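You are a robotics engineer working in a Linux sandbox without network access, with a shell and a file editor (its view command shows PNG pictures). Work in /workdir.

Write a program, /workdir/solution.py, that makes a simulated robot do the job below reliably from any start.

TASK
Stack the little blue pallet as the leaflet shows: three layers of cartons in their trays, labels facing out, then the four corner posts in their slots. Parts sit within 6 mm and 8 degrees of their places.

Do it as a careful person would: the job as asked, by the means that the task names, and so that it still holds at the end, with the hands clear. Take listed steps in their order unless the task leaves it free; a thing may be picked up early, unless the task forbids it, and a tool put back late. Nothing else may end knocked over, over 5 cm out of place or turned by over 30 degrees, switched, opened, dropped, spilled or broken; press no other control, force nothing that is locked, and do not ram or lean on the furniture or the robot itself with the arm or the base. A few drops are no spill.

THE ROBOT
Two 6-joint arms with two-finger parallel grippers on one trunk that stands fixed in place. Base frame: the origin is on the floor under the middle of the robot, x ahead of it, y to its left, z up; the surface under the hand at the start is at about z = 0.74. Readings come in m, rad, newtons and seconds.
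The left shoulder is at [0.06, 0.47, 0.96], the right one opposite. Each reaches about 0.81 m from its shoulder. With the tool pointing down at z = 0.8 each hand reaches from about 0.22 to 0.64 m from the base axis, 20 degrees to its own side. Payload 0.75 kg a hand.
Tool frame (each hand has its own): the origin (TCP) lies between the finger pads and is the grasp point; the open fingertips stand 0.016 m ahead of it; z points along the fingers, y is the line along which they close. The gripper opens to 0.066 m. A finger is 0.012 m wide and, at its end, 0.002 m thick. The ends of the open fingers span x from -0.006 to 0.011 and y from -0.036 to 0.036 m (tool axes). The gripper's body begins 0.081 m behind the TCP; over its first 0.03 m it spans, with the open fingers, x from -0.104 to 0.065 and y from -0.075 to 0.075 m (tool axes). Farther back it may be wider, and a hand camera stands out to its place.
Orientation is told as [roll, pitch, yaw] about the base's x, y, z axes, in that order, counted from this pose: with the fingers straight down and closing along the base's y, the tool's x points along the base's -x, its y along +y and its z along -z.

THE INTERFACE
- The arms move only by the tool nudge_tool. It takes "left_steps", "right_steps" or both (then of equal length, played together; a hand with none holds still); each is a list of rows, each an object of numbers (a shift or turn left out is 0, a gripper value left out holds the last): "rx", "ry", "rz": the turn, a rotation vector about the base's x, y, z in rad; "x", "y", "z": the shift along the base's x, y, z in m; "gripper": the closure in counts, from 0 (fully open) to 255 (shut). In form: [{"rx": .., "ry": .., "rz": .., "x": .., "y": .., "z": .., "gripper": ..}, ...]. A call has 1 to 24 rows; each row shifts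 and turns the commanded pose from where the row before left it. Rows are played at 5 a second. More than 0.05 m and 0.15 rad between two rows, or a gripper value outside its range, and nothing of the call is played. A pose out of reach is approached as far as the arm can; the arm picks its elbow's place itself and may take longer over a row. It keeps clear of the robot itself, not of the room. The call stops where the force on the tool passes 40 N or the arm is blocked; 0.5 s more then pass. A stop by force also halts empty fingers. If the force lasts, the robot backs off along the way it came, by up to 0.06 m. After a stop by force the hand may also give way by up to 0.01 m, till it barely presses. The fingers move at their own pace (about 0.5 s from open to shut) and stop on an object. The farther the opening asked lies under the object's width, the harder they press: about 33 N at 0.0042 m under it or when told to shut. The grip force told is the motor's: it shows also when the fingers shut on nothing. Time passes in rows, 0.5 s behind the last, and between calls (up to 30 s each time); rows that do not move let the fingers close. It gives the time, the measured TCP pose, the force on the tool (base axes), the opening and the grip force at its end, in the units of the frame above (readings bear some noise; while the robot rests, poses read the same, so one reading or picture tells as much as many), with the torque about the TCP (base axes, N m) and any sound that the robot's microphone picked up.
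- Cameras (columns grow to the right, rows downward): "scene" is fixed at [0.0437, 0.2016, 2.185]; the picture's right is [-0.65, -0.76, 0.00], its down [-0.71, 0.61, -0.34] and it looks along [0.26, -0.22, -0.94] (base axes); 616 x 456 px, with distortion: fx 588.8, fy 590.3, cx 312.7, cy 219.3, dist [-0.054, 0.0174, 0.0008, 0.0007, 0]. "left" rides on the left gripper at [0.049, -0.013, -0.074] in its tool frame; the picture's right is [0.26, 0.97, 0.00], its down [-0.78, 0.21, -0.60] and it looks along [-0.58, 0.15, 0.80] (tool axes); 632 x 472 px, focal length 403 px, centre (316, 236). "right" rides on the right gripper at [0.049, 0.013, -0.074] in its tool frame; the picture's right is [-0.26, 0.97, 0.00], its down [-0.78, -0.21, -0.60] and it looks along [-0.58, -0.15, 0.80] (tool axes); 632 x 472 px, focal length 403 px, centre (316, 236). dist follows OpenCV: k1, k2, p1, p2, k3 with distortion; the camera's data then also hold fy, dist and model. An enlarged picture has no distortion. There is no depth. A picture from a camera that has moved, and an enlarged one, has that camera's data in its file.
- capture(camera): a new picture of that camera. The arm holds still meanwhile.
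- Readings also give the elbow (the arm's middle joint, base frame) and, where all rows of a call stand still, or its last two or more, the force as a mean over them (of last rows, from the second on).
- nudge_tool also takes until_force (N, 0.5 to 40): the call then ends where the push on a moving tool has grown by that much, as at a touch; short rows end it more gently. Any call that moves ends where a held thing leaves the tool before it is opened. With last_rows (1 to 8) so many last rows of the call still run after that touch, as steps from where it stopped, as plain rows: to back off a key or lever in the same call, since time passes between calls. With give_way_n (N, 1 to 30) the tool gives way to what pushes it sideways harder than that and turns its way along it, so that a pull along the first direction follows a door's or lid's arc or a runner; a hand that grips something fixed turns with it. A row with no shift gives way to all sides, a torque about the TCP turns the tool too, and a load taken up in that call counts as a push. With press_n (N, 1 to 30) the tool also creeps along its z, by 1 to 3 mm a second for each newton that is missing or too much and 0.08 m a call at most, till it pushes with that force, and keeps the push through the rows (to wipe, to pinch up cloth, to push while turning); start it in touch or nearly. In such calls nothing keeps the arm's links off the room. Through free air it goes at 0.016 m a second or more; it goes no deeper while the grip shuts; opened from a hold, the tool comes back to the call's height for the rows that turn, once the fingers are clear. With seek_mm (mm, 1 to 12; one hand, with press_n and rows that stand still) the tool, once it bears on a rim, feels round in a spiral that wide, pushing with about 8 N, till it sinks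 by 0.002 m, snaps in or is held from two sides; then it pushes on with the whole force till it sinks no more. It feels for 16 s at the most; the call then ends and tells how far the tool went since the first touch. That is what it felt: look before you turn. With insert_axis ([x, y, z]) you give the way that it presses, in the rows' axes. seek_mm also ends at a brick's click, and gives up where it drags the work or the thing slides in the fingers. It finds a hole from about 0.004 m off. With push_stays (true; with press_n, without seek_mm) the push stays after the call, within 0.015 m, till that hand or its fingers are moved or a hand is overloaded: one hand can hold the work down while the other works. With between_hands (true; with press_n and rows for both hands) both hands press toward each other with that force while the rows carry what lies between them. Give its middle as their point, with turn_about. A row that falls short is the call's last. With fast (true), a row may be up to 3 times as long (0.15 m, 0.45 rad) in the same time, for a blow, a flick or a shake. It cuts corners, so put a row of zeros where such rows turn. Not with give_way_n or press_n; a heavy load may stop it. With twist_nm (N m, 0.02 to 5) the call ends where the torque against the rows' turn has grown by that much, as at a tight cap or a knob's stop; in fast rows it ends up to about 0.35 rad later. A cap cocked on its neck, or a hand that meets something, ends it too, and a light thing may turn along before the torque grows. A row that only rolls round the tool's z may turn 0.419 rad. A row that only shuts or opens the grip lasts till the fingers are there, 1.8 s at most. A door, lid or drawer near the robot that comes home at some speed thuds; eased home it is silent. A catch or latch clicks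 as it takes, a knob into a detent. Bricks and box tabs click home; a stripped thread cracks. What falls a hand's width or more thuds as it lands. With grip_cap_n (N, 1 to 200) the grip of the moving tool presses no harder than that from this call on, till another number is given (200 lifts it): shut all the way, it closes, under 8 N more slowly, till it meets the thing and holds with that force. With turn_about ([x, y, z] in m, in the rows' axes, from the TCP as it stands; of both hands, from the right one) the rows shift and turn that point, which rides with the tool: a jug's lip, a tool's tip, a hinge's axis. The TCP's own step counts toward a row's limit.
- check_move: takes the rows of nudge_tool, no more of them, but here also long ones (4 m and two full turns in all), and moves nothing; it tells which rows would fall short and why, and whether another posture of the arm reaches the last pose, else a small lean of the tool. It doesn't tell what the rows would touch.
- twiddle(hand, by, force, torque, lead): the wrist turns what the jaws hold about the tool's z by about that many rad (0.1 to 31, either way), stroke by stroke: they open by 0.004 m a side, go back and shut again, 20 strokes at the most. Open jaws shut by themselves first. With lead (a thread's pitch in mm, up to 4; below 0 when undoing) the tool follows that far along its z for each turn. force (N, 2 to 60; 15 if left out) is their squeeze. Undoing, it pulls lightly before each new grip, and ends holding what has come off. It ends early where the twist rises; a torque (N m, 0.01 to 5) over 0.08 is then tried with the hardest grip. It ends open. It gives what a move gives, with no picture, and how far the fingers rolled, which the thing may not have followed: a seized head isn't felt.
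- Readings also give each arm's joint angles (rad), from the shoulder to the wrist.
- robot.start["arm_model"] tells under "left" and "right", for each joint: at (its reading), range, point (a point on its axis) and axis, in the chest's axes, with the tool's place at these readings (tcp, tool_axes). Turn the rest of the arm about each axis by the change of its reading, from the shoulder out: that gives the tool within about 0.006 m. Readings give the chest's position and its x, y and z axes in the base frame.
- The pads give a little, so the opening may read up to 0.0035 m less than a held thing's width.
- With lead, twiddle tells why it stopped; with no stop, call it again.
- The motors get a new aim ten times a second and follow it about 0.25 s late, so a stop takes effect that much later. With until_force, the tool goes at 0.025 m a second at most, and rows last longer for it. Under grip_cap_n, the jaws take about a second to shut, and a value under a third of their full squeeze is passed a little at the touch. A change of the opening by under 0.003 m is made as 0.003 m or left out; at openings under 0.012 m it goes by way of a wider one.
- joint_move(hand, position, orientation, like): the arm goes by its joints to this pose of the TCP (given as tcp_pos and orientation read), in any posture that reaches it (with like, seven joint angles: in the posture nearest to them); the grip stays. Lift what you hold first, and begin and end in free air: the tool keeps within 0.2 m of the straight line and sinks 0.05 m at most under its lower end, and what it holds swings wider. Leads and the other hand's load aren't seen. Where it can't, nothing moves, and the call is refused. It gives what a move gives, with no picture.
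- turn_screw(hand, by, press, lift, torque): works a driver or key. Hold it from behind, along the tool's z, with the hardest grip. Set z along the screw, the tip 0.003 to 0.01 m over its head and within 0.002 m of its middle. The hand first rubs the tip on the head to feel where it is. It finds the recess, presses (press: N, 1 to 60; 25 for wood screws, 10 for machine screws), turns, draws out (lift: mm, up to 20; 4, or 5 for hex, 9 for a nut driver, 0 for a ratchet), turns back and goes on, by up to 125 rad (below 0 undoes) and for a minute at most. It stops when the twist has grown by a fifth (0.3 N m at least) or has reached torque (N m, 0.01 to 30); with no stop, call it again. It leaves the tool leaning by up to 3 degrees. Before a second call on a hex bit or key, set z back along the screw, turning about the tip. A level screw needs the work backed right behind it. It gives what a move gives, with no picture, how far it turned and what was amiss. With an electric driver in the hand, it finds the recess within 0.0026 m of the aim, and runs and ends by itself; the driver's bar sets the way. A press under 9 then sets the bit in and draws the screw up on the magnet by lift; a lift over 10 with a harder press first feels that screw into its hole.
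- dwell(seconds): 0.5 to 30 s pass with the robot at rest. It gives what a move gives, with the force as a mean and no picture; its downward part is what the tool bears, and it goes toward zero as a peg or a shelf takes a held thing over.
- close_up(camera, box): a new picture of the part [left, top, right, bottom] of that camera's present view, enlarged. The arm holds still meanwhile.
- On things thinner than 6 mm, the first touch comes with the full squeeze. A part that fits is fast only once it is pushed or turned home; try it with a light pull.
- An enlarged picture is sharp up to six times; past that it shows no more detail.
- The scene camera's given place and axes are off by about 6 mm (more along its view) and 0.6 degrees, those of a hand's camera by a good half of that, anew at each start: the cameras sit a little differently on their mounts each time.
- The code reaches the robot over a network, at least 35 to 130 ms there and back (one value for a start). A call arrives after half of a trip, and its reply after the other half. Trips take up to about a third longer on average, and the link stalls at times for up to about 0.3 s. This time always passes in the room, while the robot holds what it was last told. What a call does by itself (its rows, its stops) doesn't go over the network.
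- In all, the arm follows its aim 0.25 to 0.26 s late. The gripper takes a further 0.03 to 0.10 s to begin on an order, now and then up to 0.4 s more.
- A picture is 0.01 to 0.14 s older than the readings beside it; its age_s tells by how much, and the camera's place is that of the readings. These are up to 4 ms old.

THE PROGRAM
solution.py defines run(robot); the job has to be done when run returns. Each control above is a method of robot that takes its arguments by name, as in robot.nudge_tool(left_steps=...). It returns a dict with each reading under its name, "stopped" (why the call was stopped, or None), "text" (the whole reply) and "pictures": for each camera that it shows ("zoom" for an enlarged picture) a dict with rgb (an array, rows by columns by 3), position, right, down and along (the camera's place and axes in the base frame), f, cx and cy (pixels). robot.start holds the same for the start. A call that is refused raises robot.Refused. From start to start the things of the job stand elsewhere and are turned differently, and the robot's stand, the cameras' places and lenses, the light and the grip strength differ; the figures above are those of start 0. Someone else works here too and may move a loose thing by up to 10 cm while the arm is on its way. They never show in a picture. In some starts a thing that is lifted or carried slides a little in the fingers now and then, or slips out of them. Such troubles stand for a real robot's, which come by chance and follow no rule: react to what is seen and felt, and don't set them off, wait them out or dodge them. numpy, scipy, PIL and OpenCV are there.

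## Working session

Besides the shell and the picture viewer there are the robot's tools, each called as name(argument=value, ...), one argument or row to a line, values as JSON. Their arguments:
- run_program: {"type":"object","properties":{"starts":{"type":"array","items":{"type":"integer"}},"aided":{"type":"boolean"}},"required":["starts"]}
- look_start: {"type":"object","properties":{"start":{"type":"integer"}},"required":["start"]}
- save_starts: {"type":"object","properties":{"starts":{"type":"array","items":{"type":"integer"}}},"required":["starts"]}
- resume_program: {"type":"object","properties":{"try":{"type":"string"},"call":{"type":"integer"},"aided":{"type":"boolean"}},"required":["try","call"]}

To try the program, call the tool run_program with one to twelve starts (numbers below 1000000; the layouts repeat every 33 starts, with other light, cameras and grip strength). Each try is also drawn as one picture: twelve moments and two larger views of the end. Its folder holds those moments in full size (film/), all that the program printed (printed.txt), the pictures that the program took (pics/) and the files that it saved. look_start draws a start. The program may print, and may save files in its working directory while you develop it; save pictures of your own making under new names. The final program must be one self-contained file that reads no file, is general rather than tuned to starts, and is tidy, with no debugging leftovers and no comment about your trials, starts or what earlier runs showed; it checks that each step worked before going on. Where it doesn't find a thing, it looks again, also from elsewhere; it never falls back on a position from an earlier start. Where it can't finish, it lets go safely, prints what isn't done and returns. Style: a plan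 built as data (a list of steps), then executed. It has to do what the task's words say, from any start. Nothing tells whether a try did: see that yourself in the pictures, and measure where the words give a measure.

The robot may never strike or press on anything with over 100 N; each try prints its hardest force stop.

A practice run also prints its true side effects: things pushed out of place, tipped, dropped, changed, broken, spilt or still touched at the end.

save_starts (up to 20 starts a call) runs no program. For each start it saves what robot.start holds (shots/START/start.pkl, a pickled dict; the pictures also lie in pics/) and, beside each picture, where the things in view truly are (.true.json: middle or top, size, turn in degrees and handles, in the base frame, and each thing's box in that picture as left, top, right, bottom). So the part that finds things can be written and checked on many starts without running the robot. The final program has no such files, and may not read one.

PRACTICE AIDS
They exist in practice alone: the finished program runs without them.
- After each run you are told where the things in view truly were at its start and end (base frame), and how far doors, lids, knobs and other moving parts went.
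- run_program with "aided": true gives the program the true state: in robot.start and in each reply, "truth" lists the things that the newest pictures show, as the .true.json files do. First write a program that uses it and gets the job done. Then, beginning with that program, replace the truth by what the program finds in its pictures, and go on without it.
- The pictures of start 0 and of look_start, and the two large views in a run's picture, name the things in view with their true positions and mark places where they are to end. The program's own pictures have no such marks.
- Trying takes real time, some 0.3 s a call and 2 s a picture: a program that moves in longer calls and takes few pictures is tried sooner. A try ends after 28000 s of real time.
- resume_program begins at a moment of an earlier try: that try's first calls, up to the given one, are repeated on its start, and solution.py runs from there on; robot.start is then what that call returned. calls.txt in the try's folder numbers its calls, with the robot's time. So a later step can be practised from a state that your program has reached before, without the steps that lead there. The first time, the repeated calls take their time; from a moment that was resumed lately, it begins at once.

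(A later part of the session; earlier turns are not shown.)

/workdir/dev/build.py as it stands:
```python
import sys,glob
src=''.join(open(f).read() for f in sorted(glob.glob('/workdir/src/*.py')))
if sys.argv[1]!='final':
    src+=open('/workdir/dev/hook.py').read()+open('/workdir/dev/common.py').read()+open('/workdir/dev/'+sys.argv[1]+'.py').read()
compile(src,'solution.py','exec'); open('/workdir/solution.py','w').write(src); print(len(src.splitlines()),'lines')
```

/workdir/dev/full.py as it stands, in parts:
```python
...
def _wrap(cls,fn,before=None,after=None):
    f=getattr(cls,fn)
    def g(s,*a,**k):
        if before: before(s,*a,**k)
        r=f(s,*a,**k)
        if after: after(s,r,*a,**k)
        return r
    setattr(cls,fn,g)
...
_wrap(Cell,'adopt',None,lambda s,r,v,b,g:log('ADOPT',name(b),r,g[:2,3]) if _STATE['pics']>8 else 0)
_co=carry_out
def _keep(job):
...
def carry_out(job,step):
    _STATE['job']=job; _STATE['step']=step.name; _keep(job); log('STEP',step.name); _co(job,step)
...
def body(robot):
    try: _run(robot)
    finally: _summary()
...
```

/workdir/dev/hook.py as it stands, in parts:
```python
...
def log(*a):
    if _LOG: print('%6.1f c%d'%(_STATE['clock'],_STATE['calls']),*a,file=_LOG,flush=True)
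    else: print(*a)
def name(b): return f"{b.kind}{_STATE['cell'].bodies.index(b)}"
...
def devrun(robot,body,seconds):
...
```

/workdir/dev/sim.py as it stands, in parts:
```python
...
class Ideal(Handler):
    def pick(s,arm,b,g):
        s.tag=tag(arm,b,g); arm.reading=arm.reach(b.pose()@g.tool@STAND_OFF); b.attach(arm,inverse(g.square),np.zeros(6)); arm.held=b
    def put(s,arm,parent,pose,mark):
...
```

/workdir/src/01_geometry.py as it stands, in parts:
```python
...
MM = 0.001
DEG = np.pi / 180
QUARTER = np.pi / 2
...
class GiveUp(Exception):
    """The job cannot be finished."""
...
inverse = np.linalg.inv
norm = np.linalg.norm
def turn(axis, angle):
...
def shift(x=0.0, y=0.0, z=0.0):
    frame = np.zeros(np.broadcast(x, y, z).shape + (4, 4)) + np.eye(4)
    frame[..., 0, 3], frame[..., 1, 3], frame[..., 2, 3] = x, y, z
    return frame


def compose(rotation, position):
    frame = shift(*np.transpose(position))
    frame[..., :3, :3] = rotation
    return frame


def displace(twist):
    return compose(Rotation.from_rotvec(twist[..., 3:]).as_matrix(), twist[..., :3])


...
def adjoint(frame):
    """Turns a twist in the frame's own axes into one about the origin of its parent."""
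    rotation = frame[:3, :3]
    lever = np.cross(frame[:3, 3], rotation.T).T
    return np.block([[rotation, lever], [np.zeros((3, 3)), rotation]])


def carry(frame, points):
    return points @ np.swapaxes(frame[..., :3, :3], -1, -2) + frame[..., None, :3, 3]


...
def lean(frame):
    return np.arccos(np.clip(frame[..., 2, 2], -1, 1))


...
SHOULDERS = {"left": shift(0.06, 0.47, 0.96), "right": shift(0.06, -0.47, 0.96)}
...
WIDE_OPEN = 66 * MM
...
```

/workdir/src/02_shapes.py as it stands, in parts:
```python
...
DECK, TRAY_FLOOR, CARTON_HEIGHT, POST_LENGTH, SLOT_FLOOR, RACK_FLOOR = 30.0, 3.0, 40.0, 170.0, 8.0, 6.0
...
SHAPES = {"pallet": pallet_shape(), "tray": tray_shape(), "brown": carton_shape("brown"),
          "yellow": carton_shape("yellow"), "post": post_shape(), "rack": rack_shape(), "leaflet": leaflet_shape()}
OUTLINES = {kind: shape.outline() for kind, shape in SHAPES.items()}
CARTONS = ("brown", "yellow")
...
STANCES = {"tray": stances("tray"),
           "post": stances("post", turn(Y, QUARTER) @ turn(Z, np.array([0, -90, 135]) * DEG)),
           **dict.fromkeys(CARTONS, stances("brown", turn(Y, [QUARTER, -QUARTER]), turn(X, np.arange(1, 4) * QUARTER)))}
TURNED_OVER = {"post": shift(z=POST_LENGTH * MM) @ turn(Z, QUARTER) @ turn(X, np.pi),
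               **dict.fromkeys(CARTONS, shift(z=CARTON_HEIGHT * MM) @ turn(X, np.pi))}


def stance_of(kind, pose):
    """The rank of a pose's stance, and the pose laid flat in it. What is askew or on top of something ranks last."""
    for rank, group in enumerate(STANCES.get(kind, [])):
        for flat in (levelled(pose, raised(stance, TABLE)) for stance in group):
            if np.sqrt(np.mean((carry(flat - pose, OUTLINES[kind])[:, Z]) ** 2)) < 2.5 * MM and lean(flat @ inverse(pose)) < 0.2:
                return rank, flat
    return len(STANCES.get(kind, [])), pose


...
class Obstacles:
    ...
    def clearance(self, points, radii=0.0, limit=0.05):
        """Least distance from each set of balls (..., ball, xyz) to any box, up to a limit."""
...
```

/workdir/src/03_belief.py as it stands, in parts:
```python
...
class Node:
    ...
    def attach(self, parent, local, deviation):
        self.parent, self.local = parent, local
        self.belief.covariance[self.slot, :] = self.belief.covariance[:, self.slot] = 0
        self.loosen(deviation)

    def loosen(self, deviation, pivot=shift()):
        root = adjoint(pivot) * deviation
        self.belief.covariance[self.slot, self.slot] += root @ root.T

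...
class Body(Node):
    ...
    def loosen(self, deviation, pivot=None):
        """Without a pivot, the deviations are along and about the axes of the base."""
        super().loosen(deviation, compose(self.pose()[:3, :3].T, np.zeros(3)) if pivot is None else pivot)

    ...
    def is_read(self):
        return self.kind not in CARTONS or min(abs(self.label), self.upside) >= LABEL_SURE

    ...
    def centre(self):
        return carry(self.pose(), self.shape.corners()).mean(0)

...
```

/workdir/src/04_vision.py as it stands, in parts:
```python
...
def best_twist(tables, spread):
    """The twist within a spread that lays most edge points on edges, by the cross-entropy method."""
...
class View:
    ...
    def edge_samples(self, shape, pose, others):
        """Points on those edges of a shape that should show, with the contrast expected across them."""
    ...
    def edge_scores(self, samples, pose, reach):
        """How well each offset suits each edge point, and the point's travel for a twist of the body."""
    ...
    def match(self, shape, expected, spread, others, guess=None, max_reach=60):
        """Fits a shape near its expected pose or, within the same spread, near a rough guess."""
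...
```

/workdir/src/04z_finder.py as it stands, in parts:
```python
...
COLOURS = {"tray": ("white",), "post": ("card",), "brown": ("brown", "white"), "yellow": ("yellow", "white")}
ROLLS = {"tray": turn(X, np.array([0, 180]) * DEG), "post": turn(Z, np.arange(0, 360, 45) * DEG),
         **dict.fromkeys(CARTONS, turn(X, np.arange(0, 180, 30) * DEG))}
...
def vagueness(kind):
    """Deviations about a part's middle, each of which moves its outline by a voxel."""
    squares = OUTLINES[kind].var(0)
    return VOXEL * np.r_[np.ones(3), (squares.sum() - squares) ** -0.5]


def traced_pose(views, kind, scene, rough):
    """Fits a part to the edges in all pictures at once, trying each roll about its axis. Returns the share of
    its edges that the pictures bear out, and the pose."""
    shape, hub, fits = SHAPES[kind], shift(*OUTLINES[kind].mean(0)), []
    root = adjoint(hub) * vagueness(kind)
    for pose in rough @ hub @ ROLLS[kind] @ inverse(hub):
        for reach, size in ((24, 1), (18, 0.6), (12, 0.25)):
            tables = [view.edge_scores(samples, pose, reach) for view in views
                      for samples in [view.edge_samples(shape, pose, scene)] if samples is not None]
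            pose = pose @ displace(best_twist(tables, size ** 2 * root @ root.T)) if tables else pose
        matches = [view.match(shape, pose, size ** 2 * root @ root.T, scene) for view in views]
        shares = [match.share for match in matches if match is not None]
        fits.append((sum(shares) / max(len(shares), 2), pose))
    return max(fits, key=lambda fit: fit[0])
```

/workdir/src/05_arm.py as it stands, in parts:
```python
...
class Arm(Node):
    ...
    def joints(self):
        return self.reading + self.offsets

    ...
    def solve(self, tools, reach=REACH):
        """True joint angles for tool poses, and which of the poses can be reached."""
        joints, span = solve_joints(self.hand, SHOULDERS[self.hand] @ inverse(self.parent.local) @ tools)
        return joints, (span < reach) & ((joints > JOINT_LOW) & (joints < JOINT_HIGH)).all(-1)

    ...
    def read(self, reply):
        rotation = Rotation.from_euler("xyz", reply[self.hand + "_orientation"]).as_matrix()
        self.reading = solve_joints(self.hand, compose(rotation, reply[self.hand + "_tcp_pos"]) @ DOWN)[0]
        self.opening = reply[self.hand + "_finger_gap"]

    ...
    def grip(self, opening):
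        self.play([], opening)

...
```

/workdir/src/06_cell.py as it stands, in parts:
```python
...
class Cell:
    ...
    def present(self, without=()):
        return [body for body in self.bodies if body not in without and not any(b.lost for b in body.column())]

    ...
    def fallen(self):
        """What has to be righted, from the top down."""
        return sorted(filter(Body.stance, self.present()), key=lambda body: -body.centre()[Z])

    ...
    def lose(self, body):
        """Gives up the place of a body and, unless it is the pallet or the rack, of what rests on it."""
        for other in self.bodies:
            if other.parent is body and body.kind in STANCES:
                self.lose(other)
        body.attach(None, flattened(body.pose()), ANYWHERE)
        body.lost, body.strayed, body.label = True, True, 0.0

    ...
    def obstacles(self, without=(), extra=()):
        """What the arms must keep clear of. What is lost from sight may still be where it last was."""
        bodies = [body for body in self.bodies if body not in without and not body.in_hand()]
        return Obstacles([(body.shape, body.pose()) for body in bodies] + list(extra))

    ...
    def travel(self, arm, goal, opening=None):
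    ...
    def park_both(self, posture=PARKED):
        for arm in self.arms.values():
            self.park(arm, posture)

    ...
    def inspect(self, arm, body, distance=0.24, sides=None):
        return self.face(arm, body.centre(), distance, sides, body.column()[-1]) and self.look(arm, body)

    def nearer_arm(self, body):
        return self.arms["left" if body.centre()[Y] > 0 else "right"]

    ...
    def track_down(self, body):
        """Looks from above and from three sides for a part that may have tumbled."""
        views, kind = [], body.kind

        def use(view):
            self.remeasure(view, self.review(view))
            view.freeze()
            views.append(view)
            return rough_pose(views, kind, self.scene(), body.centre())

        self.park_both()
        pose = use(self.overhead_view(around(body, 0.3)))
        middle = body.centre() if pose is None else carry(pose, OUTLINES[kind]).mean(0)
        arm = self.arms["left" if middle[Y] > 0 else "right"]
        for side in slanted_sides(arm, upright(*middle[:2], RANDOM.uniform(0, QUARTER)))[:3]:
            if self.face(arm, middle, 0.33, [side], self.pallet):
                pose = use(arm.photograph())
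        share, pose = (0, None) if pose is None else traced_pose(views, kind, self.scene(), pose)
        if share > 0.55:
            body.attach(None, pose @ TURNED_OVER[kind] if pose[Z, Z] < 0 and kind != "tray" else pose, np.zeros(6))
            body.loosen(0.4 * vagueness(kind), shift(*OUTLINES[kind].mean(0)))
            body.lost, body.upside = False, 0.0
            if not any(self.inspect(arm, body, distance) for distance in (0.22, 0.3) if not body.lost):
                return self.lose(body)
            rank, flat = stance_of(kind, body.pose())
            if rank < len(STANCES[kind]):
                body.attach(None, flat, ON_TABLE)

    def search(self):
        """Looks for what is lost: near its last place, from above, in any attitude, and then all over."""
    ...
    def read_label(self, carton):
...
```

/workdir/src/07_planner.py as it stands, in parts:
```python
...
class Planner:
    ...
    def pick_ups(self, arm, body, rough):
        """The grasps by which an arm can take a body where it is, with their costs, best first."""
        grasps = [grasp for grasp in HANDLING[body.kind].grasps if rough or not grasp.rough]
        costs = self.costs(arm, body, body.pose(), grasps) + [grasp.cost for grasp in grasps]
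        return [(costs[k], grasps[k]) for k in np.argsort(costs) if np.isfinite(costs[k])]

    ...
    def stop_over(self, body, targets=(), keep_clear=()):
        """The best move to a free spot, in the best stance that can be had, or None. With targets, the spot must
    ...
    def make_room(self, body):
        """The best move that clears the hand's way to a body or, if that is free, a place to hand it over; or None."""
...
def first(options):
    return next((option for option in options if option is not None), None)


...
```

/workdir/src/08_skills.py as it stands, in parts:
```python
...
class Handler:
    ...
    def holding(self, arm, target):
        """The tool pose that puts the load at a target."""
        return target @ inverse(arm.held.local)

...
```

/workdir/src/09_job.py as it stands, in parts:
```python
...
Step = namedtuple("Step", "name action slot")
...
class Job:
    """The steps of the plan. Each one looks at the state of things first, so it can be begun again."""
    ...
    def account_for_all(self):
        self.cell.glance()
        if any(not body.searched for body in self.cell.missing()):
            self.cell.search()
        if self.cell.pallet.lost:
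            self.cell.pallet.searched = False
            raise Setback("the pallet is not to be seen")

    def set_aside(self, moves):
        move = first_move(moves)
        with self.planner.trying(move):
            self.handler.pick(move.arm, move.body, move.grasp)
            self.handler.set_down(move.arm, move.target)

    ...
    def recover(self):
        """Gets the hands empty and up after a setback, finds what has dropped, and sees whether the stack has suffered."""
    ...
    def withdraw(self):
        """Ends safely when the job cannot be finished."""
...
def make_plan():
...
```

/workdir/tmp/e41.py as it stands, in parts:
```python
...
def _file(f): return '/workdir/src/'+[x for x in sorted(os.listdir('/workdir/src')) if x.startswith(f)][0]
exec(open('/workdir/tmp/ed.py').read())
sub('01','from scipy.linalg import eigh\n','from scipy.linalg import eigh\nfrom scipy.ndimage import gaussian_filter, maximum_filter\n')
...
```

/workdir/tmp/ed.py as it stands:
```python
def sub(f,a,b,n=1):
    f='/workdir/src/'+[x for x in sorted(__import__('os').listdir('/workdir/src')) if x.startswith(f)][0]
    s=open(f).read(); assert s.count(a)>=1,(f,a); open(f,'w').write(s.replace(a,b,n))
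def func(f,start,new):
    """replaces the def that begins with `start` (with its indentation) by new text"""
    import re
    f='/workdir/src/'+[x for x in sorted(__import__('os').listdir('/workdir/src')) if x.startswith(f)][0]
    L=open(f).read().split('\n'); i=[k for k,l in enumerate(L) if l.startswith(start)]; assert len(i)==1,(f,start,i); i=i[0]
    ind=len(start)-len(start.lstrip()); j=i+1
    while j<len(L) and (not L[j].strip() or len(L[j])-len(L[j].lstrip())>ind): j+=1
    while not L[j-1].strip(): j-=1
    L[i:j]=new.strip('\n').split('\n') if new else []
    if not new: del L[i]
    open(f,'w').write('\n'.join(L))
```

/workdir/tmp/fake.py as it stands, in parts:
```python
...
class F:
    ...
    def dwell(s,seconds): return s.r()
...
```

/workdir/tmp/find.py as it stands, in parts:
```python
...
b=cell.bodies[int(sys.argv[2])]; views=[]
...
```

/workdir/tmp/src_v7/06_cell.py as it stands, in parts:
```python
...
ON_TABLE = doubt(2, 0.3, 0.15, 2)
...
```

View /workdir/tmp/a.png

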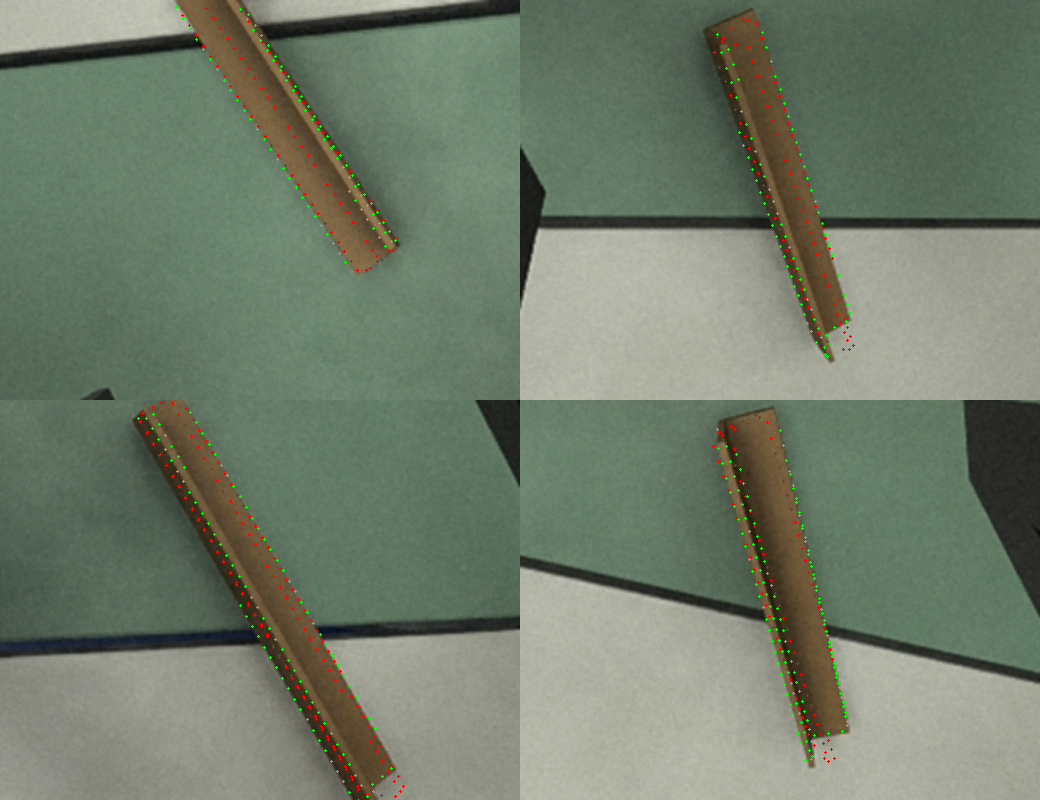

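```bash
cd /workdir && grep -E "LOSE|VIEW (26[4-9]|27[0-4]) " runs/025_start1284/log.txt | head -16 | tr '\n' ';'; echo; grep -E "LOSE|VIEW (4[3-9]|5[0-4]) " runs/025_start1300/log.txt | head -16 | tr '\n' ';'
```

```text
 217.3 c99 LOSE tray4;1552.8 c913 VIEW 264 cam right;1559.9 c918 VIEW 265 cam right;1562.5 c920 VIEW 266 cam right;1566.1 c922 VIEW 267 cam right;1570.9 c924 VIEW 268 cam right;1570.9 c924 LOSE post21;1574.5 c926 VIEW 269 cam right;1574.5 c927 VIEW 270 cam scene;1578.2 c929 VIEW 271 cam right;1581.9 c931 VIEW 272 cam scene;1581.9 c932 VIEW 273 cam scene;1581.9 c933 VIEW 274 cam scene;
 278.2 c135 VIEW 43 cam right; 288.6 c143 VIEW 44 cam right; 291.3 c145 VIEW 45 cam right; 294.3 c147 VIEW 46 cam right; 297.9 c149 VIEW 47 cam right; 297.9 c149 LOSE tray4; 297.9 c150 VIEW 48 cam scene; 301.8 c152 VIEW 49 cam right; 307.5 c154 VIEW 50 cam scene; 307.5 c155 VIEW 51 cam scene; 307.5 c156 VIEW 52 cam scene; 307.5 c157 VIEW 53 cam scene; 317.7 c160 VIEW 54 cam scene; 515.0 c265 LOSE tray3; 560.1 c297 LOSE yellow8; 575.2 c303 LOSE pallet0;
```

```bash
cd /workdir && python tmp/find.py 025_start1284 21 "(273,266,267,268)"; cp tmp/a.png tmp/b.png; python tmp/find.py 025_start1300 4 "(51,45,46,47)"; python -c "
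import cv2,numpy as np
cv2.imwrite('/workdir/tmp/a.png',cv2.resize(np.hstack([cv2.imread('/workdir/tmp/b.png'),cv2.imread('/workdir/tmp/a.png')]),None,fx=.75,fy=.75,interpolation=cv2.INTER_AREA))"
```

```text
273 8; 266 7; 267 7; 268 7; [ 0.39 -0.29  0.83]
corner post [0.345, -0.365, 0.742] -47.0 90
times 1.5051939487457275 1.5716333389282227
[ 349.18 -363.05  748.9 ] up [-0.97  0.24 -0.  ] low 738.5533872324421 stance 2
[ 352.27 -364.79  747.85] up [ 0.79  0.61 -0.03] low 735.3512251985094 stance 1
share 0.9635418781873066
51 8; 45 7; 46 7; 47 7; [ 0.   -0.    0.04]Traceback (most recent call last):
  File "/workdir/tmp/find.py", line 12, in <module>
    sh,p=traced_pose(views,b.kind,cell.scene(),r); print('times',t1-t0,time.time()-t1)
         ~~~~~~~~~~~^^^^^^^^^^^^^^^^^^^^^^^^^^^^^
  File "/workdir/src/04z_finder.py", line 62, in traced_pose
    for pose in rough @ hub @ ROLLS[kind] @ inverse(hub):
                ~~~~~~^~~~~
ValueError: matmul: Input operand 0 does not have enough dimensions (has 0, gufunc core with signature (n?,k),(k,m?)->(n?,m?) requires 1)
```

View /workdir/tmp/a.png

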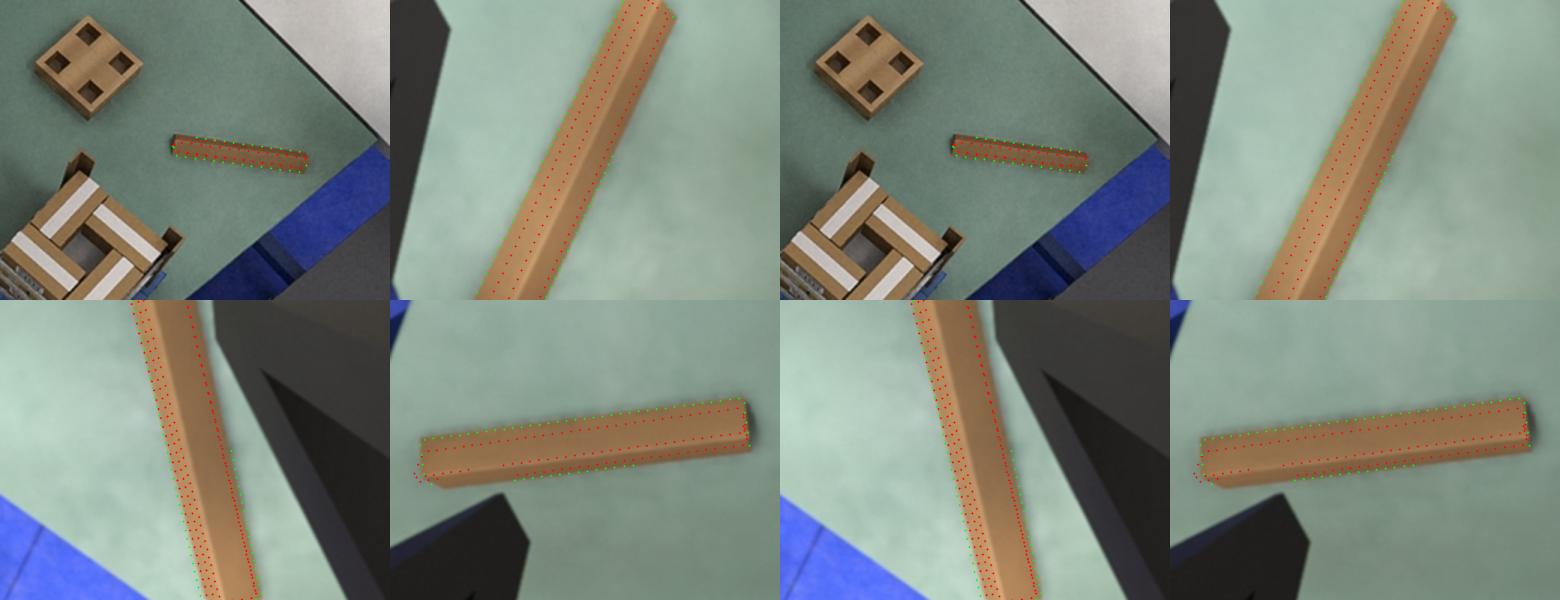

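```bash
cd /workdir && python - <<'EOF'
exec(open('/workdir/tmp/ed.py').read())
func('04z','def traced_pose(','''
def traced_pose(views, kind, scene, rough):
    """Fits a part to the edges in all pictures at once, trying each roll about its axis and favouring poses that
    rest on the table. Returns the share of its edges that the pictures bear out, and the pose."""
    shape, hub, fits = SHAPES[kind], shift(*OUTLINES[kind].mean(0)), []
    spread = adjoint(hub) * vagueness(kind) ** 2 @ adjoint(hub).T

    def agreement(pose):
        matches = filter(None, (view.match(shape, pose, spread / 16, scene) for view in views))
        shares = [match.share for match in matches]
        return sum(shares) / max(len(shares), 2)

    for pose in rough @ hub @ ROLLS[kind] @ inverse(hub):
        for reach, size in ((24, 1), (18, 0.6), (12, 0.25)):
            tables = [view.edge_scores(samples, pose, reach) for view in views
                      if (samples := view.edge_samples(shape, pose, scene)) is not None]
            pose = pose @ displace(best_twist(tables, size ** 2 * spread)) if tables else pose
        rank, flat = stance_of(kind, pose, 6 * MM)
        fits.append((agreement(pose), pose))
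        if rank < len(STANCES[kind]):
            fits.append((agreement(flat) + 0.1, flat))
    return max(fits, key=lambda fit: fit[0])
''')
func('02','def stance_of(','''
def stance_of(kind, pose, tolerance=2.5 * MM):
    """The rank of a pose's stance, and the pose laid flat in it. What is askew or on top of something ranks last."""
    for rank, group in enumerate(STANCES.get(kind, [])):
        for flat in (levelled(pose, raised(stance, TABLE)) for stance in group):
            gaps = carry(flat - pose, OUTLINES[kind])[:, Z]
            if np.sqrt(np.mean(gaps ** 2)) < tolerance and lean(flat @ inverse(pose)) < 15 * DEG:
                return rank, flat
    return len(STANCES.get(kind, [])), pose
''')
sub('06','''            body.attach(None, pose @ TURNED_OVER[kind] if pose[Z, Z] < 0 and kind != "tray" else pose, np.zeros(6))
            body.loosen(0.4 * vagueness(kind), shift(*OUTLINES[kind].mean(0)))
            body.lost, body.upside = False, 0.0
            if not any(self.inspect(arm, body, distance) for distance in (0.22, 0.3) if not body.lost):
                return self.lose(body)
            rank, flat = stance_of(kind, body.pose())
            if rank < len(STANCES[kind]):
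                body.attach(None, flat, ON_TABLE)
''','''            body.attach(None, pose @ TURNED_OVER[kind] if pose[Z, Z] < 0 and kind != "tray" else pose, ON_TABLE)
            if body.stance() == len(STANCES[kind]):
                body.loosen(0.4 * vagueness(kind), shift(*OUTLINES[kind].mean(0)))
            body.lost, body.upside = False, 0.0
            if not any(self.inspect(arm, body, distance) for distance in (0.22, 0.3) if not body.lost):
                self.lose(body)
''')
EOF
python tmp/find.py 025_start1284 21 "(273,266,267,268)"; python tmp/find.py 025_start1300 4 "(51,45,46,47)" "(.45,-.15,.76)"
```

```text
273 8; 266 7; 267 7; 268 7; [ 0.39 -0.29  0.83]
corner post [0.345, -0.365, 0.742] -47.0 90
times 1.6166126728057861 2.1240921020507812
[ 349.18 -363.05  748.9 ] up [-0.97  0.24 -0.  ] low 738.5533872324421 stance 2
[ 353.04 -366.03  748.31] up [0.71 0.71 0.  ] low 740.0 stance 1
share 1.0631385714832116
51 8; 45 7; 46 7; 47 7; [ 0.45 -0.15  0.76]
times 1.6949734687805176 0.8254513740539551
[371.91  -2.39 774.64] up [0.01 0.14 0.99] low 758.7996775315394 stance 1
[370.16  -4.98 778.91] up [ 0.  0. -1.] low 769.9327734012817 stance 1
share 0.9819629149220066
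```

View /workdir/tmp/a.png

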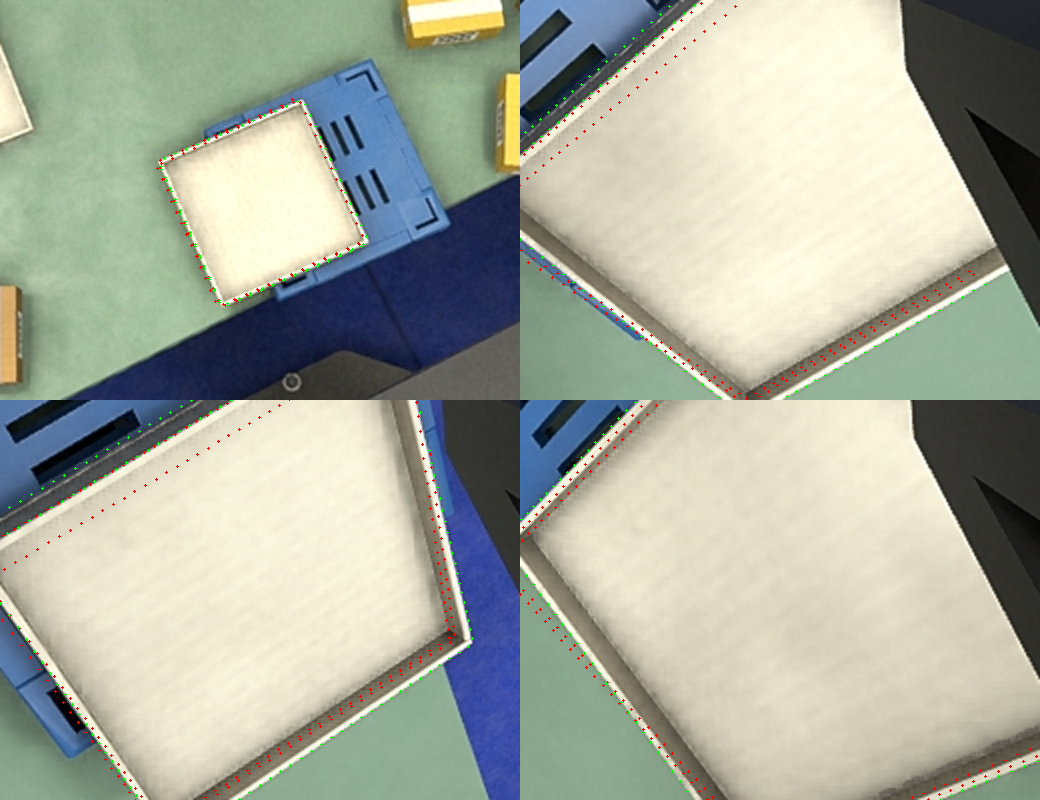

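```bash
cd /workdir && python - <<'EOF'
exec(open('/workdir/tmp/ed.py').read())
sub('04z','"tray": turn(X, np.array([0, 180]) * DEG),','"tray": turn(Z, [0]),')
sub('04z','''    for pose in rough @ hub @ ROLLS[kind] @ inverse(hub):
''','''    for pose in rough @ hub @ ROLLS[kind] @ inverse(hub):
        pose = pose @ TURNED_OVER[kind] if pose[Z, Z] < 0 else pose
''')
sub('02','''TURNED_OVER = {"post": shift(z=POST_LENGTH * MM) @ turn(Z, QUARTER) @ turn(X, np.pi),
               **dict.fromkeys(CARTONS, shift(z=CARTON_HEIGHT * MM) @ turn(X, np.pi))}''','''TURNED_OVER = {kind: shift(z=SHAPES[kind].high[:, Z].max()) @ turn(Z, QUARTER * (kind == "post")) @ turn(X, np.pi)
               for kind in STANCES}''')
sub('06','''body.attach(None, pose @ TURNED_OVER[kind] if pose[Z, Z] < 0 and kind != "tray" else pose, ON_TABLE)''','''body.attach(None, pose, ON_TABLE)''')
s=open('/workdir/dev/full.py').read()
i=s.index('_co=carry_out')
common=s[:i]+'''
def _tr(b):
    tr=_STATE['truth'] or []
    if b.lost or not tr: return '%s %s st%d'%(name(b),'LOST' if b.lost else '',b.stance())
    t=min(tr,key=lambda t:norm(b.centre()-t['centre']))
    return '%s st%d at %s up %s lab %.1f/%.1f | true %s off %.0f tilt %.0f'%(name(b),b.stance(),np.round(b.centre(),3),b.pose()[2,:3],b.label,b.upside,t['name'][:8],norm(b.centre()-t['centre'])/MM,t['tilt'])
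_wrap(Cell,'track_down',lambda s,b:log('TRACK',name(b)),lambda s,r,b:log('TRACKED',_tr(b)))
_wrap(Body,'turn_over',lambda b:b.kind!='post' and log('TURNOVER',name(b)))
_tp=traced_pose
def traced_pose(*a):
    r=_tp(*a); log('  traced %.2f'%r[0],len(a[0]),'views'); return r
'''
open('/workdir/dev/wraps.py','w').write(common)
open('/workdir/dev/full.py','w').write(s[i:])
b=open('/workdir/dev/build.py').read().replace("open('/workdir/dev/common.py').read()","open('/workdir/dev/wraps.py').read()")
open('/workdir/dev/build.py','w').write(b)
EOF
cat > dev/exp_drop.py <<'EOF'
def _drop(job,kind,rng):
    cell,P,H=job.cell,job.planner,job.handler
    job.account_for_all()
    opts=[(b,arm,P.pick_ups(arm,b,kind=='post')[:1]) for b in cell.present() if b.kind in kind and not b.stance() and b not in _STATE['used'] for arm in cell.arms.values()]
    opts=[o for o in opts if o[2]]; b,arm,((_,g),)=opts[rng.integers(len(opts))]; _STATE['used'].append(b)
    H.pick(arm,b,g); ob=cell.obstacles(); sh=SHOULDERS[arm.hand][:3,3]
    for _ in range(300):
        c=b.centre(); p=np.r_[c[:2]+rng.uniform(-.15,.15,2),0]
        if not .36<p[0]<.56 or abs(p[1])>.45 or not .33<norm(p[:2]-sh[:2])<.5: continue
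        R=displace(np.r_[0,0,0,rng.uniform(-1,1,2)*(.9 if b.kind in CARTONS else .15),rng.uniform(-.8,.8)])
        pose=compose((R@b.pose())[:3,:3],np.zeros(3)); O=carry(pose,OUTLINES[b.kind])
        pose=shift(*(p[:2]-O.mean(0)[:2]),TABLE+rng.uniform(.06,.12)-O[:,2].min())@pose
        j,ok=arm.solve(H.holding(arm,pose))
        if ok and cell.clearance(arm,j,ob)>.02: break
    else: j=arm.joints()
    cell.travel(arm,j); log('DROP',name(b),b.centre()); arm.grip(WIDE_OPEN); robot=cell.robot; robot.dwell(seconds=1.0); arm.grip(0)
    _STATE['victim']=b
def _right(job):
    for _ in range(7):
        job.account_for_all(); b=_STATE['victim']
        if b.lost: job.cell.search()
        if b.lost: raise GiveUp('lost')
        if not job.cell.fallen():
            if b.is_read(): return
            if not job.cell.read_label(b) and not b.lost and not b.stance(): job.set_aside([job.planner.stop_over(b)])
            continue
        move=first(map(job.righting,job.cell.fallen()))
        if move is None: log('NO RIGHTING'); move=job.planner.make_room(job.cell.fallen()[0])
        job.set_aside([move]); log('RIGHTED',_tr(move.body))
def body(robot):
    global ATTEMPTS
    ATTEMPTS=4
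    plan=make_plan(); job=Job(robot,[s.slot for s in plan if s.slot]); carry_out(job,plan[0]); _STATE['used']=[]
    rng=np.random.default_rng(int(abs(robot.start['left_tcp_pos'][0])*1e6)); out=[]
    for kind in ('post',CARTONS,'post',CARTONS,'tray',CARTONS):
        if _STATE['clock']>950: break
        log('STEP',kind); sb=_STATE.get('sb',0)
        try:
            try: _drop(job,kind,rng)
            except Setback: job.recover(); out.append('x'); continue
            try: job.recover()
            except Setback: job.recover()
            b=_STATE['victim']; st='L' if b.lost else b.stance()
            carry_out(job,Step('right',_right,None)); job.cell.inspect(job.cell.nearer_arm(b),b); log('RESULT',_tr(b))
            out.append('%s%s>%s/%s'%(b.kind[0],st,_tr(b).split('tilt ')[-1],_STATE.get('sb',0)-sb))
        except (GiveUp,Setback) as e:
            log('GAVEUP',e); out.append('FAIL-'+_STATE['victim'].kind[0]); b=_STATE['victim']
            if any(a.held for a in job.cell.arms.values()): job.withdraw()
            job.cell.bodies.remove(b) if 0 else None; break
    print(*out); job.cell.park_both()
def run(robot): devrun(robot,body,1700)
EOF
python dev/build.py exp_drop && sed -i 's/s.tag=tag(arm,b,g);/s.tag=tag(arm,b,g); arm.grasp=g;/' dev/sim.py && timeout 300 python dev/sim.py "[29,14,22]"
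```

```text
2500 lines
29 lost0 r0.476 ~ry6 ~rb10 ~rb14 ~rb17 > > ~lt3 ~ry9 ~lt5 ~lb16 ~lb15 ~lb11 ~lb12 ~rp18R ~rp21R n 34 t10
14 lost0 r0.477 ~ry9 ~rb10 > > ~lb17 ~lb14 ~lt3 ~ry8R ~lt5 ~lb15 ~lb12 ~lb13 n 31 t10
22 lost0 r0.465 ~rb11 ~rb17 > ~ry6 ~lt5 ~lb15 ~lb16 ~lb12 n 27 t9
```

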